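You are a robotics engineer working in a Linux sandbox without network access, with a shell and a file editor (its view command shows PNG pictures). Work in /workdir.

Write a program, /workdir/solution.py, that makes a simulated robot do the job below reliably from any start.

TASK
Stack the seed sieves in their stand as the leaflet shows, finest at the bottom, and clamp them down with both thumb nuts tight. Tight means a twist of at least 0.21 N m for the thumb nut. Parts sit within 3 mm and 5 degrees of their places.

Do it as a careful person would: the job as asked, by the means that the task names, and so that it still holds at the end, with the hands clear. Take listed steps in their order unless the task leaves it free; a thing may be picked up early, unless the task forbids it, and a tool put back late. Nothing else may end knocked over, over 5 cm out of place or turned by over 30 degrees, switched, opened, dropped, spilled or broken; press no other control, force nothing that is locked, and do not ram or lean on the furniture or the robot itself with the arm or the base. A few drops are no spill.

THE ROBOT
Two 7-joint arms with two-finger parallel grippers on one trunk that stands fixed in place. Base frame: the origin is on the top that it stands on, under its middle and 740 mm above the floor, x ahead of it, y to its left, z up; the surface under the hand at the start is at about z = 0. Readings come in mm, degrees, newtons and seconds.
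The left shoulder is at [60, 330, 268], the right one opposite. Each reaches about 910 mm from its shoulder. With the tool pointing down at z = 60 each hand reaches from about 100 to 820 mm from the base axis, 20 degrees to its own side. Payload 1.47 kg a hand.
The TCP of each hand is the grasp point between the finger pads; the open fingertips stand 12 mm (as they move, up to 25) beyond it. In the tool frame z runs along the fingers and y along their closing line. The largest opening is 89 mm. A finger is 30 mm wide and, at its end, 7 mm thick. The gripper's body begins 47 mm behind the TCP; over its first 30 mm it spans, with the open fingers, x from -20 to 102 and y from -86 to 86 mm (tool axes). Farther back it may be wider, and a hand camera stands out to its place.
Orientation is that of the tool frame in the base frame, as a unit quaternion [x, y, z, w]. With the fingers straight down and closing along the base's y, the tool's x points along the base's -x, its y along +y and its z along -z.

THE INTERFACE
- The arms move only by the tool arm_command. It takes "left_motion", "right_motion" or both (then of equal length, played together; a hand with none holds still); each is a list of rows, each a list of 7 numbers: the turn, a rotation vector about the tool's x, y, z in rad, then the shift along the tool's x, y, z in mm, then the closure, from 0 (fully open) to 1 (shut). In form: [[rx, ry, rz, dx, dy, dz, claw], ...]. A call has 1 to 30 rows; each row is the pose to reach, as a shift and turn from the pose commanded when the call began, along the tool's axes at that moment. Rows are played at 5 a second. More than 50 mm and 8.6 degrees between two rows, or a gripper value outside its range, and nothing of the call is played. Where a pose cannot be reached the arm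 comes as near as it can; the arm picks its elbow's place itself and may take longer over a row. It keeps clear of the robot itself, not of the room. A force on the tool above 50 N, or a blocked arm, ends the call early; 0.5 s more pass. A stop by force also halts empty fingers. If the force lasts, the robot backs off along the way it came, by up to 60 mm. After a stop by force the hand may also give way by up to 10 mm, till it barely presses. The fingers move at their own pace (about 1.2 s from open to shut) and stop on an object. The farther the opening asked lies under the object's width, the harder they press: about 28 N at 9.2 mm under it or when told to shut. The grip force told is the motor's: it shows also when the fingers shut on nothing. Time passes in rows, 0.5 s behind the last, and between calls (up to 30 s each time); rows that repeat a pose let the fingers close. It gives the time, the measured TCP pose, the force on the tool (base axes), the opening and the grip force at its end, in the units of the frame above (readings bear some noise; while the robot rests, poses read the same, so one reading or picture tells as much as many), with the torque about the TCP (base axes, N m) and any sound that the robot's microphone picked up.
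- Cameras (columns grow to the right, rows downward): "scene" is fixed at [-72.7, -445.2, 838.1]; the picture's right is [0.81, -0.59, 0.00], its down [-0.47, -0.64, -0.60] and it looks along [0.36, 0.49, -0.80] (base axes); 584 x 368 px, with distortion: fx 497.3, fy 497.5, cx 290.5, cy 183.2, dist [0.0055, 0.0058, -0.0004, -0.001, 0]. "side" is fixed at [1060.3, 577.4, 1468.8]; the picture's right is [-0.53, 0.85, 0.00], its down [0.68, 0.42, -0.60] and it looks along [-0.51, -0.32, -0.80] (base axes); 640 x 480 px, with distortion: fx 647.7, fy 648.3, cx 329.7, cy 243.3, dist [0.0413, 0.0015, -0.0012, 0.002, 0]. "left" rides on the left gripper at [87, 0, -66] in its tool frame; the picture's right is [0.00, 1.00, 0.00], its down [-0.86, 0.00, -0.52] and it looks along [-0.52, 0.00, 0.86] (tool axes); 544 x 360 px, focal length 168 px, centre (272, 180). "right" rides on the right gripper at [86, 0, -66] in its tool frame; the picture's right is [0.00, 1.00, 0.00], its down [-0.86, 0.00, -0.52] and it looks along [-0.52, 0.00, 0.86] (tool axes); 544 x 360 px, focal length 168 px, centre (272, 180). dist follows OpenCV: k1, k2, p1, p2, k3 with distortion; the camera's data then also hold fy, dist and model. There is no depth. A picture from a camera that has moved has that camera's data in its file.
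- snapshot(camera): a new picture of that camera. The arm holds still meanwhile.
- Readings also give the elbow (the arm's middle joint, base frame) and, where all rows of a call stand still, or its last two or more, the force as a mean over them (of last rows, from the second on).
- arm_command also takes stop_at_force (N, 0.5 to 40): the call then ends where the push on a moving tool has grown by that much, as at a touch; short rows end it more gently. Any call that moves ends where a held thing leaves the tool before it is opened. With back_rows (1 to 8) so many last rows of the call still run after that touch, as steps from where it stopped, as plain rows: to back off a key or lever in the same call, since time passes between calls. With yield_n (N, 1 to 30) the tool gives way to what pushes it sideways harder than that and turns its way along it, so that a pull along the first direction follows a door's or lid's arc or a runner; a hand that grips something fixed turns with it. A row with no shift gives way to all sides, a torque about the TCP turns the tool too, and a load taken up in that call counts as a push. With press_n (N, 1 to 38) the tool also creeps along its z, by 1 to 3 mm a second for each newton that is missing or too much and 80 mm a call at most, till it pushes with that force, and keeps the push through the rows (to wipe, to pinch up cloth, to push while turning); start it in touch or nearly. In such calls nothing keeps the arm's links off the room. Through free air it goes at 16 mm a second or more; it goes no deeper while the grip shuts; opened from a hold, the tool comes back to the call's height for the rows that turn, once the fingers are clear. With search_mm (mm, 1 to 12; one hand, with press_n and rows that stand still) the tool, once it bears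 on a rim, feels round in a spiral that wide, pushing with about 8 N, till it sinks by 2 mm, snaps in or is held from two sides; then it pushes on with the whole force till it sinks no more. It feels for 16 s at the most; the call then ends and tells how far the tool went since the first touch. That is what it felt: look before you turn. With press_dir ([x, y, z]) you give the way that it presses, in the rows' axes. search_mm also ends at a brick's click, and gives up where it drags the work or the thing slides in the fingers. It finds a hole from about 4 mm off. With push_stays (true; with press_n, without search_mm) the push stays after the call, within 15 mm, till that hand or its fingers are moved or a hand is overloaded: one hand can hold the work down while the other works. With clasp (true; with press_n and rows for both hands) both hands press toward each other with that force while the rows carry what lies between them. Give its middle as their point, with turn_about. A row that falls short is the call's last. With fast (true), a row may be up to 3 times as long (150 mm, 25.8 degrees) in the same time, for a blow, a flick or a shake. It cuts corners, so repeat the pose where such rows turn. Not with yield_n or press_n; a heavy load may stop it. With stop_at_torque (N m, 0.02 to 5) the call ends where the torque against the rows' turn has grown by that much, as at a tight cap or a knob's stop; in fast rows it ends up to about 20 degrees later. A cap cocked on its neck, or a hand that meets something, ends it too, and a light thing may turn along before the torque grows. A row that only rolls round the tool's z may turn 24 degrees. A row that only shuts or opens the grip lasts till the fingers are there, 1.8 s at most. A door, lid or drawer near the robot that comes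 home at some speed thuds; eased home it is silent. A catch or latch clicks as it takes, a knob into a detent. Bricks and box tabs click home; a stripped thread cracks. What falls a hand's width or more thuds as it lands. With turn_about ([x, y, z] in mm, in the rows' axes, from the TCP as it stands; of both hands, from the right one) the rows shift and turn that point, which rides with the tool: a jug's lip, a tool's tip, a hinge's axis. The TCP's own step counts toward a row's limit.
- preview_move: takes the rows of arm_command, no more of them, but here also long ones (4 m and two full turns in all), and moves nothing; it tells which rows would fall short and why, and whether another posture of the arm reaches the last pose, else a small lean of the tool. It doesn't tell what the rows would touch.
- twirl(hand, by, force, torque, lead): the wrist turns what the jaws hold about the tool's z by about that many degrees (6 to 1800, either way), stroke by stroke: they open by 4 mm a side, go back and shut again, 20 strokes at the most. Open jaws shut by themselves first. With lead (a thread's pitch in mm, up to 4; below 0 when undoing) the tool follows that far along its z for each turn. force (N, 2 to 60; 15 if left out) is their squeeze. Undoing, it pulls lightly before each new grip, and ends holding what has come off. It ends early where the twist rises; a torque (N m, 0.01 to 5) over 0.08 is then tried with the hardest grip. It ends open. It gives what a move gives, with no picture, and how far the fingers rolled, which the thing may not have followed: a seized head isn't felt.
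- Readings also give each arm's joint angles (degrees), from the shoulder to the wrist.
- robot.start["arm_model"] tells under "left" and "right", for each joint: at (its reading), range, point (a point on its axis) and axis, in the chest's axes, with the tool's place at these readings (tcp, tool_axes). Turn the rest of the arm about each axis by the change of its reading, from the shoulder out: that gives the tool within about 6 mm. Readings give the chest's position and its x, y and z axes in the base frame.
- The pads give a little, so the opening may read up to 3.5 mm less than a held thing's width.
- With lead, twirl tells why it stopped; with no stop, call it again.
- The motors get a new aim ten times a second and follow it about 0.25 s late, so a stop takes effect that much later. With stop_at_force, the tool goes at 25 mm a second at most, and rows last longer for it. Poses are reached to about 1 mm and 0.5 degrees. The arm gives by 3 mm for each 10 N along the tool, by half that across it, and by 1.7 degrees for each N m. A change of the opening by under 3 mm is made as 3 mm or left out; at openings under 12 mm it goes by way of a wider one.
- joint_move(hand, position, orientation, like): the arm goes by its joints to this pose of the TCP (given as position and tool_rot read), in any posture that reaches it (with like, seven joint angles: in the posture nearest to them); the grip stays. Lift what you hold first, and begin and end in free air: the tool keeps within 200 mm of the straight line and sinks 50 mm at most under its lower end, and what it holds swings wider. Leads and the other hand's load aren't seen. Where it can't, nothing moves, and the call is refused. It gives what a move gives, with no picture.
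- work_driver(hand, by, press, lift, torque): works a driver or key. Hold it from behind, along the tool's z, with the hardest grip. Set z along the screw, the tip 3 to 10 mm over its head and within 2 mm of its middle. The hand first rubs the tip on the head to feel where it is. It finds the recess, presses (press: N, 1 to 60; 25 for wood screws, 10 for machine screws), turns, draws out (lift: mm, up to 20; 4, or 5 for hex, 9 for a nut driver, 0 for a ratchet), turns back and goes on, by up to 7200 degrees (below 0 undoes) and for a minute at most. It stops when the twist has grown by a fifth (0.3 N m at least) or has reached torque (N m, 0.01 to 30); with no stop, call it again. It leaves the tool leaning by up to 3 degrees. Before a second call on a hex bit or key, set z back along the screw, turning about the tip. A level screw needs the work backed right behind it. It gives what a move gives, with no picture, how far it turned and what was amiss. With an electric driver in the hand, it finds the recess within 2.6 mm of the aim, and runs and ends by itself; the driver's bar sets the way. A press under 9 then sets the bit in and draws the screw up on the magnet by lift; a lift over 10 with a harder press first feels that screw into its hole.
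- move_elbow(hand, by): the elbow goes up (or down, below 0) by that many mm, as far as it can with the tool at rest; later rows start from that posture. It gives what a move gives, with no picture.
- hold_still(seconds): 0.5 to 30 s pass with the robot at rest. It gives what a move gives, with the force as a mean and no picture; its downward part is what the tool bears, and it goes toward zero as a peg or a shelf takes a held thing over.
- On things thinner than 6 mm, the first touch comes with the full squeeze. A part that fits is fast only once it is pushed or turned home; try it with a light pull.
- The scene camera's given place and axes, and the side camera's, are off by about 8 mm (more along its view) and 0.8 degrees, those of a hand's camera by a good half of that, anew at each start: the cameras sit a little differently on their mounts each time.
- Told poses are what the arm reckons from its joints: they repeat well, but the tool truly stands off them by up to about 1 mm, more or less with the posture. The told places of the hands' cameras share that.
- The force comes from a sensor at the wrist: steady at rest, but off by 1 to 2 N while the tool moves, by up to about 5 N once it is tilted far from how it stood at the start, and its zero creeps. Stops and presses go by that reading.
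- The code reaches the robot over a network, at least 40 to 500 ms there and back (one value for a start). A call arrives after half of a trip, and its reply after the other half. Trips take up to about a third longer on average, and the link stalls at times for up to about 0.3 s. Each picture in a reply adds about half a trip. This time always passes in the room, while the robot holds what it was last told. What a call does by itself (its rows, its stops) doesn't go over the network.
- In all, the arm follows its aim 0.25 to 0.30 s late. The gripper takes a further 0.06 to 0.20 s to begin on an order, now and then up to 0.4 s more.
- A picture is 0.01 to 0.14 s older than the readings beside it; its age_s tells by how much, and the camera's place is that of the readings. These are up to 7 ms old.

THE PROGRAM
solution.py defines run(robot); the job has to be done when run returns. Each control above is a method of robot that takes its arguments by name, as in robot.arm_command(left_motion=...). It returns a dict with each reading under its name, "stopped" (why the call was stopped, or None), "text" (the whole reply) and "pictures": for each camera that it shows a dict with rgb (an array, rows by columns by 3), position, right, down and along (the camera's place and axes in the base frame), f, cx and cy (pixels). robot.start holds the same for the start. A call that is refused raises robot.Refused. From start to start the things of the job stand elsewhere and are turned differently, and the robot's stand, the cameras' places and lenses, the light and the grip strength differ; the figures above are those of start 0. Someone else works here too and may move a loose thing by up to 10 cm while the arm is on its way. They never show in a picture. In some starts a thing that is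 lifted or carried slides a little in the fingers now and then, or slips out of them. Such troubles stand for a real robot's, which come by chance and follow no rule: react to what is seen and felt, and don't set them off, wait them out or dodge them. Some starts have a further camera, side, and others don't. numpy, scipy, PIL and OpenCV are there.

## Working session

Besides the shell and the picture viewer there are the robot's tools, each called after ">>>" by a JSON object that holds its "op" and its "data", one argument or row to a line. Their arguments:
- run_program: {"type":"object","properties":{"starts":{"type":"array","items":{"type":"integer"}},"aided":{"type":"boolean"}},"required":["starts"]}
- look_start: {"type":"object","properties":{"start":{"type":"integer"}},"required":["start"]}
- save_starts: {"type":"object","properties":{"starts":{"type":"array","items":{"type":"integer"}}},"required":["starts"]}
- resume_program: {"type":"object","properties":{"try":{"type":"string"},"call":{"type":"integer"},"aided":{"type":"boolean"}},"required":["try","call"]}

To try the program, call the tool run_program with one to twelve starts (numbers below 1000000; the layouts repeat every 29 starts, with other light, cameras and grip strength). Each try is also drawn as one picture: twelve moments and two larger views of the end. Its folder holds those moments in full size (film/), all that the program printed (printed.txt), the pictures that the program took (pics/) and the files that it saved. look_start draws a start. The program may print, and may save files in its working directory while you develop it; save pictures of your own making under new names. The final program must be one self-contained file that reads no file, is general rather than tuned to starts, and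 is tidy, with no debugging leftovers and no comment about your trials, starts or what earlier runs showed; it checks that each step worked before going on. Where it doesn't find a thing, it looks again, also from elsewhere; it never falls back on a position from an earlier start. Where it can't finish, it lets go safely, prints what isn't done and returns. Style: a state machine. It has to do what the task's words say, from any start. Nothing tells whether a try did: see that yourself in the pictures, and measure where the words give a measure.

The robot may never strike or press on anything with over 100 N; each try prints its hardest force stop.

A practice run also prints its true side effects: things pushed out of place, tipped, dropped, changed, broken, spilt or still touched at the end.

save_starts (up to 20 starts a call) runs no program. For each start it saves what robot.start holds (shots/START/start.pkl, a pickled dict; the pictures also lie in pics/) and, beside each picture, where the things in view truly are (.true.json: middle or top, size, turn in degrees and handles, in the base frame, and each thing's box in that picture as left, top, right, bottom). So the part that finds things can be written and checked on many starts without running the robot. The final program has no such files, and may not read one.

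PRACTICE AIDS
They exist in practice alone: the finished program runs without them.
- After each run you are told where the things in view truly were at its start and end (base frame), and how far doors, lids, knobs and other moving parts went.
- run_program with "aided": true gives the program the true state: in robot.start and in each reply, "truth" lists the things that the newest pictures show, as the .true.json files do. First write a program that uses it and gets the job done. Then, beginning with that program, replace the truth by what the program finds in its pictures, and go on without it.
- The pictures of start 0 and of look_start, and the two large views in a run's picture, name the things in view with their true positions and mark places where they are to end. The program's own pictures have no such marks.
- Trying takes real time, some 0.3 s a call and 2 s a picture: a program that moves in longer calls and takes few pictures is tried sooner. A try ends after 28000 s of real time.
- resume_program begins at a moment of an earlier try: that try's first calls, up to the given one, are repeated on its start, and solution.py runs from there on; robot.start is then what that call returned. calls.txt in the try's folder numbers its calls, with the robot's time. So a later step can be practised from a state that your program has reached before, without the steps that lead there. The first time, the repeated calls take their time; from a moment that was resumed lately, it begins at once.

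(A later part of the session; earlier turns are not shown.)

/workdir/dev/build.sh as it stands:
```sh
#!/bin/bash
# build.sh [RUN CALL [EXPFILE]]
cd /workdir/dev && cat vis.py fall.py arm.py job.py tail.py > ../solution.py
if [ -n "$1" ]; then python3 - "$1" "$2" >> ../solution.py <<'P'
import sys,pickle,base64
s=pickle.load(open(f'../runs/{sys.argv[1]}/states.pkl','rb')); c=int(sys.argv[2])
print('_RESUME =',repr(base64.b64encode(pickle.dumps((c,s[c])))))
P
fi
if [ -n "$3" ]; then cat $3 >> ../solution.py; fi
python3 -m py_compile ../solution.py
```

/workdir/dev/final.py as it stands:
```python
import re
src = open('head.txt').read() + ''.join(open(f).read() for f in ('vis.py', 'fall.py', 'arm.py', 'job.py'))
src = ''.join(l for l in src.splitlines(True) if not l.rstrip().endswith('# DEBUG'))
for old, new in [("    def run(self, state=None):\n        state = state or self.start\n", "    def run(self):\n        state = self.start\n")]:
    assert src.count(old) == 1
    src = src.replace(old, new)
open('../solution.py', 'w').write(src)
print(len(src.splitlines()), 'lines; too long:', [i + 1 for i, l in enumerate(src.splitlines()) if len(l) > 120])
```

```bash
cd /workdir/dev; ./build.sh
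```

```text
(no output)
```

>>> {"op": "run_program", "data": {
  "starts": [86],
  "aided": true
}}

```text
start 86: the program ran to its end; ended at 1025 s after 525 calls; force stops 0; side effects: none; picture: runs/054_start86/film.png
truly, at the start (base frame, mm): catch pan middle [407.0, -246.0, 18.0], turned -99.0 degrees; blue seed sieve middle [233.0, 356.0, 18.0], turned -105.0 degrees; green seed sieve middle [514.0, -61.0, 18.0], turned -3.0 degrees; yellow seed sieve middle [521.0, 97.0, 18.0], turned 4.0 degrees; red seed sieve middle [163.0, -25.0, 18.0], turned -106.0 degrees; sieve lid middle [580.0, 282.0, 18.0], turned 104.0 degrees; clamp bar middle [238.0, 148.0, 7.0], turned 119.0 degrees; thumb nut middle [193.0, -211.0, 12.0], turned -4.0 degrees; thumb nut middle [392.0, 216.0, 12.0], turned 106.0 degrees; sieve stand middle [370.0, 50.0, 100.0], turned -90.0 degrees; seed sieve leaflet middle [712.0, -9.0, 133.0], turned -85.0 degrees
truly, at the end (base frame, mm): catch pan middle [370.0, 50.0, 34.0], turned -83.0 degrees; blue seed sieve middle [370.0, 50.0, 64.0], turned -154.0 degrees; green seed sieve middle [370.0, 51.0, 94.0], turned -4.0 degrees; yellow seed sieve middle [370.0, 50.0, 123.0], turned 0.0 degrees; red seed sieve middle [370.0, 50.0, 153.0], turned -149.0 degrees; sieve lid middle [370.0, 50.0, 183.0], turned 70.0 degrees; clamp bar middle [369.0, 50.0, 182.0], turned 90.0 degrees; thumb nut middle [370.0, -7.0, 201.0], turned 42.0 degrees; thumb nut middle [370.0, 107.0, 201.0], turned 100.0 degrees
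approach (nut): the left arm fell short
The sieves are stacked and both nuts are tight.
END 9 1025
```

```bash
cd /workdir/runs/054_start86; grep -B16 -A22 TROUBLE log.txt | grep -v "  found" | cut -c1-380
```

```text
 422.8 c262   held [-0.3 -0.1  0.1] 0.69 1.00 32.00
 422.8 c262   stand [370.0  49.5   0.0] -89.88 1.00
 424.6 c263 == seat nut
 425.9 c265    snap 82 truth [369.0, 106.0, 235.0] y-147.0 t0 
 425.9 c265   held [-0.3 -0.1  0.0] 0.69 0.91 32.00
 430.2 c267   seat nut True [ -0.7   0.3 197.0] [0.2, 1.3, 0.9]
 434.8 c269   pull True [0.0 0.0 0.0]
 436.1 c270 == run_down nut
 596.8 c337    snap 83 truth [370.0, 107.0, 202.0] y35.0 t0 
 596.8 c337   nut [ -0.1  -0.2 190.3] 0.91
 596.8 c337 == choose nut
 601.5 c342   grasp nut left [-76.1 558.2  30.0  37.9   0.0  -0.0]
 601.5 c342 == approach nut
 609.4 c345    snap 84 truth [193.0, -211.0, 12.0] y-4.0 t0 
 609.4 c345   seen [ 192.4 -211.4    0.0] 0.00 0.98
 610.9 c346    ! arm_command left hand out of reach, approached as far as the arm can: row 2 (row 2: the arm would meet the other arm; short by 10.0 mm and 0.0 degrees)
 610.9 c346   TROUBLE the left arm fell short
 610.9 c346 == recover nut
 620.1 c351 == survey nut
 627.4 c354    snap 85 truth [370.0, 107.0, 202.0] y35.0 t0 
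 630.3 c356    snap 86 truth [370.0, 107.0, 202.0] y35.0 t0 
 642.0 c361    snap 87 truth [193.0, -211.0, 12.0] y-4.0 t0 
 644.8 c363    snap 88 truth [193.0, -211.0, 12.0] y-4.0 t0 
 644.8 c363   spots [423.0 108.0] [321.0 132.0] [420.0 -33.0]
 644.8 c363 == choose nut
 650.7 c381   grasp nut right [-42.0 182.0  33.0  30.0 -15.0  -0.0]
 650.7 c381 == approach nut
 658.1 c383    snap 89 truth [193.0, -211.0, 12.0] y-4.0 t0 
 658.1 c383   seen [ 193.5 -211.8    0.0] 0.00 1.00
 660.5 c385    snap 90 truth [193.0, -211.0, 12.0] y-4.0 t0 
 660.5 c385   seen [ 193.6 -211.3    0.0] 0.00 1.00
 669.5 c390    snap 91 truth [193.0, -211.0, 12.0] y-4.0 t0 
 669.5 c390   seen [ 193.3 -210.9    0.0] 0.00 0.85
 669.5 c390 == take nut
 672.2 c392    snap 92 truth [194.0, -211.0, 12.0] y-3.0 t0 
 672.2 c392   grip [ 4.5  0.0 33.0] 30.80
 674.9 c394    snap 93 truth [213.0, -153.0, 240.0] y-3.0 t0 
```

```bash
cd /workdir/dev; python3 final.py; md5sum ../solution.py final_v3.py
```

```text
1401 lines; too long: []
497450ef596a15cfb59e791e60da64dd  ../solution.py
497450ef596a15cfb59e791e60da64dd  final_v3.py
```

>>> {"op": "run_program", "data": {
  "starts": [89,90,91,92,93,94,95,96,97,98,99,100]
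}}

```text
start 89: the program ran to its end; ended at 1172 s after 710 calls; force stops 0; side effects: none; picture: runs/055_start89/film.png
truly, at the start (base frame, mm): catch pan middle [444.0, -311.0, 18.0], turned -126.0 degrees; blue seed sieve middle [325.0, 195.0, 18.0], turned -172.0 degrees; green seed sieve middle [411.0, -166.0, 18.0], turned 72.0 degrees; yellow seed sieve middle [539.0, 134.0, 18.0], turned -95.0 degrees; red seed sieve middle [225.0, -198.0, 18.0], turned 79.0 degrees; sieve lid middle [523.0, -51.0, 18.0], turned -164.0 degrees; clamp bar middle [188.0, 135.0, 7.0], turned -128.0 degrees; thumb nut middle [120.0, -204.0, 12.0], turned 167.0 degrees; thumb nut middle [428.0, 259.0, 12.0], turned 176.0 degrees; sieve stand middle [370.0, 0.0, 100.0], turned -90.0 degrees; seed sieve leaflet middle [711.0, 40.0, 133.0], turned -92.0 degrees
truly, at the end (base frame, mm): catch pan middle [370.0, 0.0, 34.0], turned -98.0 degrees; blue seed sieve middle [371.0, 0.0, 64.0], turned -176.0 degrees; green seed sieve middle [371.0, -1.0, 93.0], turned 76.0 degrees; yellow seed sieve middle [371.0, 0.0, 123.0], turned -100.0 degrees; red seed sieve middle [371.0, -1.0, 153.0], turned 37.0 degrees; sieve lid middle [370.0, -1.0, 183.0], turned -162.0 degrees; clamp bar middle [371.0, -1.0, 182.0], turned -90.0 degrees; thumb nut middle [370.0, -57.0, 201.0], turned 164.0 degrees; thumb nut middle [370.0, 57.0, 201.0], turned -111.0 degrees
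carry (red): the part has shifted in the fingers
move_aside (red): stopped in row 6 (right hand): the held thing left the tool; the commanded pose is now the measured one
move_aside (nut): stopped in row 5 (right hand): the held thing left the tool; the commanded pose is now the measured one
The sieves are stacked and both nuts are tight.

start 90: the program ran to its end; ended at 886 s after 437 calls; force stops 0; side effects: none; picture: runs/055_start90/film.png
truly, at the start (base frame, mm): catch pan middle [220.0, -173.0, 18.0], turned -81.0 degrees; blue seed sieve middle [290.0, 356.0, 18.0], turned -2.0 degrees; green seed sieve middle [517.0, -107.0, 18.0], turned 88.0 degrees; yellow seed sieve middle [539.0, 47.0, 18.0], turned -118.0 degrees; red seed sieve middle [347.0, -154.0, 18.0], turned -15.0 degrees; sieve lid middle [207.0, 193.0, 18.0], turned 57.0 degrees; clamp bar middle [204.0, -17.0, 7.0], turned 102.0 degrees; thumb nut middle [443.0, -265.0, 12.0], turned 162.0 degrees; thumb nut middle [525.0, 213.0, 12.0], turned 62.0 degrees; sieve stand middle [370.0, 0.0, 100.0], turned -90.0 degrees; seed sieve leaflet middle [717.0, 27.0, 133.0], turned -92.0 degrees
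truly, at the end (base frame, mm): catch pan middle [371.0, 0.0, 34.0], turned -95.0 degrees; blue seed sieve middle [370.0, 0.0, 64.0], turned -36.0 degrees; green seed sieve middle [370.0, 0.0, 94.0], turned 92.0 degrees; yellow seed sieve middle [370.0, 0.0, 123.0], turned -116.0 degrees; red seed sieve middle [370.0, 0.0, 153.0], turned -11.0 degrees; sieve lid middle [370.0, 0.0, 183.0], turned 71.0 degrees; clamp bar middle [370.0, 0.0, 182.0], turned 90.0 degrees; thumb nut middle [370.0, -57.0, 201.0], turned 119.0 degrees; thumb nut middle [370.0, 57.0, 201.0], turned 163.0 degrees
The sieves are stacked and both nuts are tight.

start 91: the program ran to its end; ended at 1008 s after 520 calls; force stops 0; side effects: none; picture: runs/055_start91/film.png
truly, at the start (base frame, mm): catch pan middle [481.0, -235.0, 18.0], turned 175.0 degrees; blue seed sieve middle [305.0, 309.0, 18.0], turned -78.0 degrees; green seed sieve middle [418.0, -73.0, 18.0], turned -104.0 degrees; yellow seed sieve middle [417.0, 251.0, 18.0], turned -90.0 degrees; red seed sieve middle [193.0, -100.0, 18.0], turned 89.0 degrees; sieve lid middle [481.0, 382.0, 18.0], turned -148.0 degrees; clamp bar middle [203.0, 119.0, 7.0], turned -178.0 degrees; thumb nut middle [394.0, -155.0, 12.0], turned 81.0 degrees; thumb nut middle [513.0, 288.0, 12.0], turned -75.0 degrees; seed sieve leaflet middle [674.0, 207.0, 133.0], turned -83.0 degrees; sieve stand middle [370.0, 100.0, 100.0], turned -90.0 degrees
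truly, at the end (base frame, mm): catch pan middle [370.0, 100.0, 34.0], turned -167.0 degrees; blue seed sieve middle [370.0, 100.0, 64.0], turned -100.0 degrees; green seed sieve middle [371.0, 100.0, 94.0], turned -112.0 degrees; yellow seed sieve middle [371.0, 99.0, 123.0], turned -94.0 degrees; red seed sieve middle [371.0, 98.0, 153.0], turned 58.0 degrees; sieve lid middle [371.0, 99.0, 183.0], turned 178.0 degrees; clamp bar middle [370.0, 100.0, 182.0], turned 90.0 degrees; thumb nut middle [370.0, 43.0, 201.0], turned 118.0 degrees; thumb nut middle [370.0, 157.0, 201.0], turned -90.0 degrees
take (lid): stopped in row 6 (left hand): the held thing left the tool; the commanded pose is now the measured one
The sieves are stacked and both nuts are tight.

start 92: the program ran to its end; ended at 947 s after 518 calls; force stops 0; side effects: none; picture: runs/055_start92/film.png
truly, at the start (base frame, mm): catch pan middle [519.0, -193.0, 18.0], turned 135.0 degrees; blue seed sieve middle [333.0, 423.0, 18.0], turned -88.0 degrees; green seed sieve middle [431.0, -69.0, 18.0], turned 21.0 degrees; yellow seed sieve middle [381.0, 253.0, 18.0], turned -112.0 degrees; red seed sieve middle [230.0, -32.0, 18.0], turned -26.0 degrees; sieve lid middle [182.0, 236.0, 18.0], turned 3.0 degrees; clamp bar middle [207.0, 95.0, 7.0], turned -39.0 degrees; thumb nut middle [348.0, -280.0, 12.0], turned 56.0 degrees; thumb nut middle [270.0, 275.0, 12.0], turned -112.0 degrees; seed sieve leaflet middle [608.0, 157.0, 133.0], turned -88.0 degrees; sieve stand middle [370.0, 100.0, 100.0], turned -90.0 degrees
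truly, at the end (base frame, mm): catch pan middle [370.0, 100.0, 34.0], turned 145.0 degrees; blue seed sieve middle [370.0, 101.0, 64.0], turned -133.0 degrees; green seed sieve middle [370.0, 100.0, 94.0], turned 23.0 degrees; yellow seed sieve middle [370.0, 100.0, 124.0], turned -116.0 degrees; red seed sieve middle [370.0, 100.0, 153.0], turned -58.0 degrees; sieve lid middle [370.0, 99.0, 183.0], turned 44.0 degrees; clamp bar middle [370.0, 100.0, 182.0], turned -90.0 degrees; thumb nut middle [370.0, 43.0, 201.0], turned 141.0 degrees; thumb nut middle [370.0, 157.0, 201.0], turned -132.0 degrees
The sieves are stacked and both nuts are tight.

start 93: the program ran to its end; ended at 901 s after 516 calls; force stops 0; side effects: none; picture: runs/055_start93/film.png
truly, at the start (base frame, mm): catch pan middle [173.0, -406.0, 18.0], turned 103.0 degrees; blue seed sieve middle [294.0, 171.0, 18.0], turned 98.0 degrees; green seed sieve middle [425.0, -260.0, 18.0], turned 15.0 degrees; yellow seed sieve middle [438.0, 133.0, 18.0], turned 49.0 degrees; red seed sieve middle [148.0, -197.0, 18.0], turned -130.0 degrees; sieve lid middle [163.0, 18.0, 18.0], turned 96.0 degrees; clamp bar middle [480.0, -120.0, 7.0], turned -63.0 degrees; thumb nut middle [351.0, -357.0, 12.0], turned 98.0 degrees; thumb nut middle [359.0, 323.0, 12.0], turned 88.0 degrees; seed sieve leaflet middle [639.0, -4.0, 133.0], turned -90.0 degrees; sieve stand middle [320.0, -50.0, 100.0], turned -90.0 degrees
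truly, at the end (base frame, mm): catch pan middle [320.0, -50.0, 34.0], turned 137.0 degrees; blue seed sieve middle [320.0, -51.0, 64.0], turned 106.0 degrees; green seed sieve middle [320.0, -51.0, 94.0], turned 30.0 degrees; yellow seed sieve middle [320.0, -51.0, 124.0], turned 51.0 degrees; red seed sieve middle [321.0, -51.0, 153.0], turned -146.0 degrees; sieve lid middle [320.0, -51.0, 183.0], turned 140.0 degrees; clamp bar middle [320.0, -51.0, 182.0], turned -90.0 degrees; thumb nut middle [319.0, -107.0, 201.0], turned 75.0 degrees; thumb nut middle [320.0, 7.0, 201.0], turned -179.0 degrees
The sieves are stacked and both nuts are tight.

start 94: the program ran to its end; ended at 856 s after 439 calls; force stops 0; side effects: none; picture: runs/055_start94/film.png
truly, at the start (base frame, mm): catch pan middle [248.0, -401.0, 18.0], turned 104.0 degrees; blue seed sieve middle [350.0, 265.0, 18.0], turned 90.0 degrees; green seed sieve middle [454.0, -202.0, 18.0], turned 104.0 degrees; yellow seed sieve middle [396.0, 119.0, 18.0], turned 138.0 degrees; red seed sieve middle [340.0, -216.0, 18.0], turned 87.0 degrees; sieve lid middle [260.0, 107.0, 18.0], turned 101.0 degrees; clamp bar middle [183.0, -117.0, 7.0], turned 85.0 degrees; thumb nut middle [308.0, -306.0, 12.0], turned 105.0 degrees; thumb nut middle [424.0, 216.0, 12.0], turned 85.0 degrees; seed sieve leaflet middle [625.0, -148.0, 133.0], turned -93.0 degrees; sieve stand middle [370.0, -50.0, 100.0], turned -90.0 degrees
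truly, at the end (base frame, mm): catch pan middle [370.0, -51.0, 34.0], turned 150.0 degrees; blue seed sieve middle [370.0, -51.0, 64.0], turned 74.0 degrees; green seed sieve middle [370.0, -50.0, 94.0], turned 108.0 degrees; yellow seed sieve middle [370.0, -51.0, 123.0], turned 140.0 degrees; red seed sieve middle [369.0, -50.0, 153.0], turned 90.0 degrees; sieve lid middle [370.0, -50.0, 183.0], turned 121.0 degrees; clamp bar middle [370.0, -50.0, 182.0], turned 90.0 degrees; thumb nut middle [370.0, -107.0, 201.0], turned -179.0 degrees; thumb nut middle [370.0, 7.0, 201.0], turned 71.0 degrees
The sieves are stacked and both nuts are tight.

start 95: the program ran to its end; ended at 897 s after 499 calls; force stops 0; side effects: none; picture: runs/055_start95/film.png
truly, at the start (base frame, mm): catch pan middle [424.0, -334.0, 18.0], turned -118.0 degrees; blue seed sieve middle [156.0, 194.0, 18.0], turned -15.0 degrees; green seed sieve middle [413.0, -161.0, 18.0], turned 35.0 degrees; yellow seed sieve middle [466.0, 189.0, 18.0], turned 58.0 degrees; red seed sieve middle [291.0, -244.0, 18.0], turned -64.0 degrees; sieve lid middle [340.0, 161.0, 18.0], turned 77.0 degrees; clamp bar middle [137.0, -19.0, 7.0], turned -107.0 degrees; thumb nut middle [274.0, -365.0, 12.0], turned 71.0 degrees; thumb nut middle [323.0, 332.0, 12.0], turned -59.0 degrees; sieve stand middle [370.0, 0.0, 100.0], turned -90.0 degrees; seed sieve leaflet middle [668.0, -18.0, 133.0], turned -84.0 degrees
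truly, at the end (base frame, mm): catch pan middle [371.0, 0.0, 34.0], turned -90.0 degrees; blue seed sieve middle [371.0, 1.0, 64.0], turned 41.0 degrees; green seed sieve middle [370.0, 0.0, 94.0], turned 39.0 degrees; yellow seed sieve middle [371.0, 0.0, 124.0], turned 48.0 degrees; red seed sieve middle [371.0, -1.0, 153.0], turned -54.0 degrees; sieve lid middle [371.0, -1.0, 183.0], turned 66.0 degrees; clamp bar middle [370.0, 0.0, 182.0], turned -89.0 degrees; thumb nut middle [370.0, -57.0, 201.0], turned 66.0 degrees; thumb nut middle [370.0, 57.0, 201.0], turned 43.0 degrees
The sieves are stacked and both nuts are tight.

start 96: the program ran to its end; ended at 1157 s after 658 calls; force stops 0; side effects: none; picture: runs/055_start96/film.png
truly, at the start (base frame, mm): catch pan middle [422.0, -267.0, 18.0], turned 17.0 degrees; blue seed sieve middle [305.0, 375.0, 18.0], turned -152.0 degrees; green seed sieve middle [387.0, -125.0, 18.0], turned -55.0 degrees; yellow seed sieve middle [460.0, 155.0, 18.0], turned -2.0 degrees; red seed sieve middle [238.0, -165.0, 18.0], turned -19.0 degrees; sieve lid middle [232.0, 215.0, 18.0], turned 64.0 degrees; clamp bar middle [212.0, 48.0, 7.0], turned -84.0 degrees; thumb nut middle [132.0, -197.0, 12.0], turned 135.0 degrees; thumb nut middle [400.0, 288.0, 12.0], turned 40.0 degrees; seed sieve leaflet middle [644.0, -27.0, 133.0], turned -92.0 degrees; sieve stand middle [320.0, 50.0, 100.0], turned -90.0 degrees
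truly, at the end (base frame, mm): catch pan middle [321.0, 50.0, 34.0], turned 31.0 degrees; blue seed sieve middle [321.0, 50.0, 64.0], turned 168.0 degrees; green seed sieve middle [320.0, 50.0, 94.0], turned -58.0 degrees; yellow seed sieve middle [321.0, 50.0, 123.0], turned -7.0 degrees; red seed sieve middle [321.0, 50.0, 153.0], turned -34.0 degrees; sieve lid middle [321.0, 49.0, 183.0], turned 71.0 degrees; clamp bar middle [320.0, 50.0, 182.0], turned -90.0 degrees; thumb nut middle [320.0, -7.0, 201.0], turned 47.0 degrees; thumb nut middle [320.0, 107.0, 201.0], turned -107.0 degrees
take (bar): stopped in row 5 (left hand): the held thing left the tool; the commanded pose is now the measured one
take (nut): stopped in row 8 (right hand): the held thing left the tool; the commanded pose is now the measured one
seat (nut): the part does not go into its place
The sieves are stacked and both nuts are tight.

start 97: the program ran to its end; ended at 1226 s after 613 calls; force stops 0; side effects: none; picture: runs/055_start97/film.png
truly, at the start (base frame, mm): catch pan middle [470.0, -423.0, 18.0], turned -128.0 degrees; blue seed sieve middle [216.0, 193.0, 18.0], turned -15.0 degrees; green seed sieve middle [357.0, -258.0, 18.0], turned -8.0 degrees; yellow seed sieve middle [470.0, 110.0, 18.0], turned -71.0 degrees; red seed sieve middle [134.0, -141.0, 18.0], turned -90.0 degrees; sieve lid middle [137.0, 73.0, 18.0], turned -114.0 degrees; clamp bar middle [502.0, -178.0, 7.0], turned 90.0 degrees; thumb nut middle [232.0, -238.0, 12.0], turned -41.0 degrees; thumb nut middle [397.0, 276.0, 12.0], turned 15.0 degrees; sieve stand middle [370.0, -50.0, 100.0], turned -90.0 degrees; seed sieve leaflet middle [688.0, -103.0, 133.0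], turned -98.0 degrees
truly, at the end (base frame, mm): catch pan middle [370.0, -50.0, 34.0], turned -89.0 degrees; blue seed sieve middle [371.0, -50.0, 64.0], turned -23.0 degrees; green seed sieve middle [370.0, -51.0, 93.0], turned 8.0 degrees; yellow seed sieve middle [370.0, -50.0, 123.0], turned -69.0 degrees; red seed sieve middle [370.0, -51.0, 153.0], turned -128.0 degrees; sieve lid middle [370.0, -51.0, 183.0], turned -70.0 degrees; clamp bar middle [370.0, -50.0, 182.0], turned 90.0 degrees; thumb nut middle [370.0, -107.0, 201.0], turned -9.0 degrees; thumb nut middle [370.0, 7.0, 201.0], turned 55.0 degrees
carry (nut): stopped in row 7 (left hand): the held thing left the tool; the commanded pose is now the measured one
The sieves are stacked and both nuts are tight.

start 98: the program ran to its end; ended at 1414 s after 799 calls; force stops 0; side effects: none; picture: runs/055_start98/film.png
truly, at the start (base frame, mm): catch pan middle [434.0, -341.0, 18.0], turned -47.0 degrees; blue seed sieve middle [316.0, 223.0, 18.0], turned -98.0 degrees; green seed sieve middle [440.0, -210.0, 18.0], turned -129.0 degrees; yellow seed sieve middle [436.0, 156.0, 18.0], turned 158.0 degrees; red seed sieve middle [293.0, -211.0, 18.0], turned -129.0 degrees; sieve lid middle [116.0, -141.0, 18.0], turned -97.0 degrees; clamp bar middle [169.0, 135.0, 7.0], turned 174.0 degrees; thumb nut middle [71.0, -224.0, 12.0], turned 114.0 degrees; thumb nut middle [484.0, 343.0, 12.0], turned 9.0 degrees; sieve stand middle [320.0, 0.0, 100.0], turned -90.0 degrees; seed sieve leaflet middle [647.0, -112.0, 133.0], turned -82.0 degrees
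truly, at the end (base frame, mm): catch pan middle [320.0, 0.0, 34.0], turned -23.0 degrees; blue seed sieve middle [321.0, 0.0, 64.0], turned -101.0 degrees; green seed sieve middle [320.0, 0.0, 94.0], turned -119.0 degrees; yellow seed sieve middle [320.0, 0.0, 123.0], turned 155.0 degrees; red seed sieve middle [320.0, 0.0, 153.0], turned -125.0 degrees; sieve lid middle [320.0, 1.0, 183.0], turned -137.0 degrees; clamp bar middle [320.0, 0.0, 182.0], turned 90.0 degrees; thumb nut middle [320.0, -57.0, 201.0], turned 50.0 degrees; thumb nut middle [320.0, 57.0, 201.0], turned -23.0 degrees
move_aside (nut): stopped in row 6 (right hand): the held thing left the tool; the commanded pose is now the measured one
move_aside (nut): stopped in row 13 (right hand): the held thing left the tool; the commanded pose is now the measured one
carry (nut): stopped in row 9 (right hand): the held thing left the tool; the commanded pose is now the measured one
The sieves are stacked and both nuts are tight.

start 99: the program ran to its end; ended at 1482 s after 771 calls; force stops 0; side effects: none; picture: runs/055_start99/film.png
truly, at the start (base frame, mm): catch pan middle [217.0, -324.0, 18.0], turned -119.0 degrees; blue seed sieve middle [346.0, 366.0, 18.0], turned -118.0 degrees; green seed sieve middle [305.0, -104.0, 18.0], turned -95.0 degrees; yellow seed sieve middle [460.0, 230.0, 18.0], turned 112.0 degrees; red seed sieve middle [112.0, 32.0, 18.0], turned 2.0 degrees; sieve lid middle [205.0, 218.0, 18.0], turned -22.0 degrees; clamp bar middle [238.0, 78.0, 7.0], turned -70.0 degrees; thumb nut middle [353.0, -201.0, 12.0], turned 175.0 degrees; thumb nut middle [551.0, 274.0, 12.0], turned -115.0 degrees; sieve stand middle [370.0, 50.0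, 100.0], turned -90.0 degrees; seed sieve leaflet middle [694.0, 49.0, 133.0], turned -89.0 degrees
truly, at the end (base frame, mm): catch pan middle [370.0, 50.0, 34.0], turned -59.0 degrees; blue seed sieve middle [371.0, 50.0, 64.0], turned -152.0 degrees; green seed sieve middle [371.0, 51.0, 94.0], turned -116.0 degrees; yellow seed sieve middle [370.0, 50.0, 124.0], turned 155.0 degrees; red seed sieve middle [370.0, 51.0, 153.0], turned 52.0 degrees; sieve lid middle [370.0, 51.0, 183.0], turned -78.0 degrees; clamp bar middle [370.0, 50.0, 182.0], turned -90.0 degrees; thumb nut middle [370.0, -7.0, 201.0], turned -32.0 degrees; thumb nut middle [370.0, 107.0, 201.0], turned -179.0 degrees
move_aside (pan): stopped in row 5 (right hand): the held thing left the tool; the commanded pose is now the measured one
carry (pan): stopped in row 4 (right hand): the held thing left the tool; the commanded pose is now the measured one
carry (yellow): stopped in row 4 (left hand): the held thing left the tool; the commanded pose is now the measured one
carry (nut): stopped in row 10 (right hand): the held thing left the tool; the commanded pose is now the measured one
The sieves are stacked and both nuts are tight.

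start 100: the program ran to its end; ended at 1203 s after 531 calls; force stops 0; side effects: none; picture: runs/055_start100/film.png
truly, at the start (base frame, mm): catch pan middle [467.0, -221.0, 18.0], turned 174.0 degrees; blue seed sieve middle [224.0, 390.0, 18.0], turned -104.0 degrees; green seed sieve middle [448.0, -59.0, 18.0], turned 71.0 degrees; yellow seed sieve middle [411.0, 282.0, 18.0], turned -102.0 degrees; red seed sieve middle [337.0, -87.0, 18.0], turned -80.0 degrees; sieve lid middle [182.0, 17.0, 18.0], turned -119.0 degrees; clamp bar middle [145.0, 205.0, 7.0], turned 79.0 degrees; thumb nut middle [253.0, -118.0, 12.0], turned -11.0 degrees; thumb nut middle [444.0, 401.0, 12.0], turned 55.0 degrees; sieve stand middle [370.0, 100.0, 100.0], turned -90.0 degrees; seed sieve leaflet middle [642.0, 196.0, 133.0], turned -94.0 degrees
truly, at the end (base frame, mm): catch pan middle [371.0, 100.0, 34.0], turned -170.0 degrees; blue seed sieve middle [371.0, 100.0, 64.0], turned -119.0 degrees; green seed sieve middle [371.0, 100.0, 94.0], turned 63.0 degrees; yellow seed sieve middle [371.0, 100.0, 123.0], turned -124.0 degrees; red seed sieve middle [371.0, 100.0, 153.0], turned -103.0 degrees; sieve lid middle [370.0, 100.0, 183.0], turned -81.0 degrees; clamp bar middle [371.0, 100.0, 182.0], turned 90.0 degrees; thumb nut middle [370.0, 43.0, 201.0], turned -83.0 degrees; thumb nut middle [370.0, 157.0, 201.0], turned 130.0 degrees
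The sieves are stacked and both nuts are tight.
```

View /workdir/runs/055_start99/film.png

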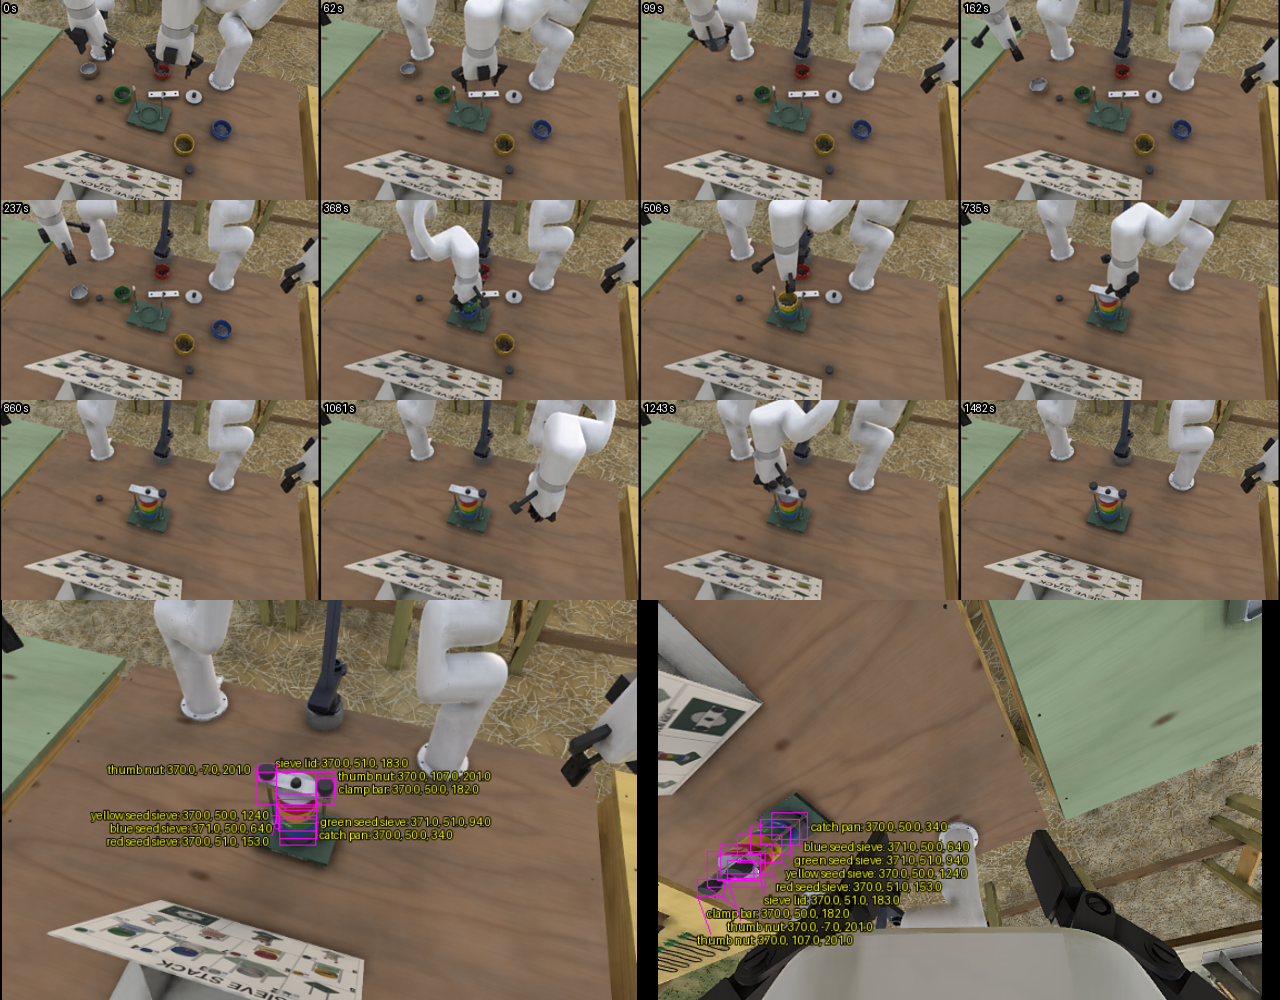

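```bash
cd /workdir; md5sum solution.py dev/final_v3.py runs/055_start100/solution.py runs/052_start77/solution.py; grep -c "left the tool" runs/05[25]_start*/printed.txt | grep -v ":0"; cat runs/05[25]_start*/printed.txt | grep -c "left the tool"; grep -n -i -E "debug|truth|pickle|open\(|trial|earlier run" solution.py; grep -n "^ *#" solution.py | grep -v -e "-----" | cut -c1-150
```

```text
497450ef596a15cfb59e791e60da64dd  solution.py
497450ef596a15cfb59e791e60da64dd  dev/final_v3.py
497450ef596a15cfb59e791e60da64dd  runs/055_start100/solution.py
497450ef596a15cfb59e791e60da64dd  runs/052_start77/solution.py
runs/052_start83/printed.txt:1
runs/052_start87/printed.txt:1
runs/055_start89/printed.txt:2
runs/055_start91/printed.txt:1
runs/055_start96/printed.txt:2
runs/055_start97/printed.txt:1
runs/055_start98/printed.txt:3
runs/055_start99/printed.txt:4
15
74:# Colours as log(R/G), log(B/G) against the wood of the bench.
77:# Mixes of R, G and B that are higher on a part than on what lies round it.
83:# The outline of each thing: points that span a convex piece, the piece's contrast, and -1 for a hole.
270:# Each thing from above: the height of its top, then the regions with the colour due and its weight.
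322:# Height of the middle of each part's body over its foot.
325:# The outlines that a fallen part may show, each with the rolls (degrees) to try.
330:# Each part's mark tells its ends apart: the lid's knob, and the foot of the others.
592:# Half length, half width, corner radius and height of each loose part.
632:# Height of each part's foot in the finished stack, and of the nut's once it has slipped over the rod's end.
639:# Width between the pads, opening on the way there, TCP over the part's foot, pads' middle over it.
643:# For pinching a part out of a tight spot: its middle over its foot, and the TCP's distance from that middle.
646:# How far the hand can lean just over the bench, with its camera low and with its camera high.
648:# The leans to try in turn for a grasp, each with the farthest reach from the arm's base.
```

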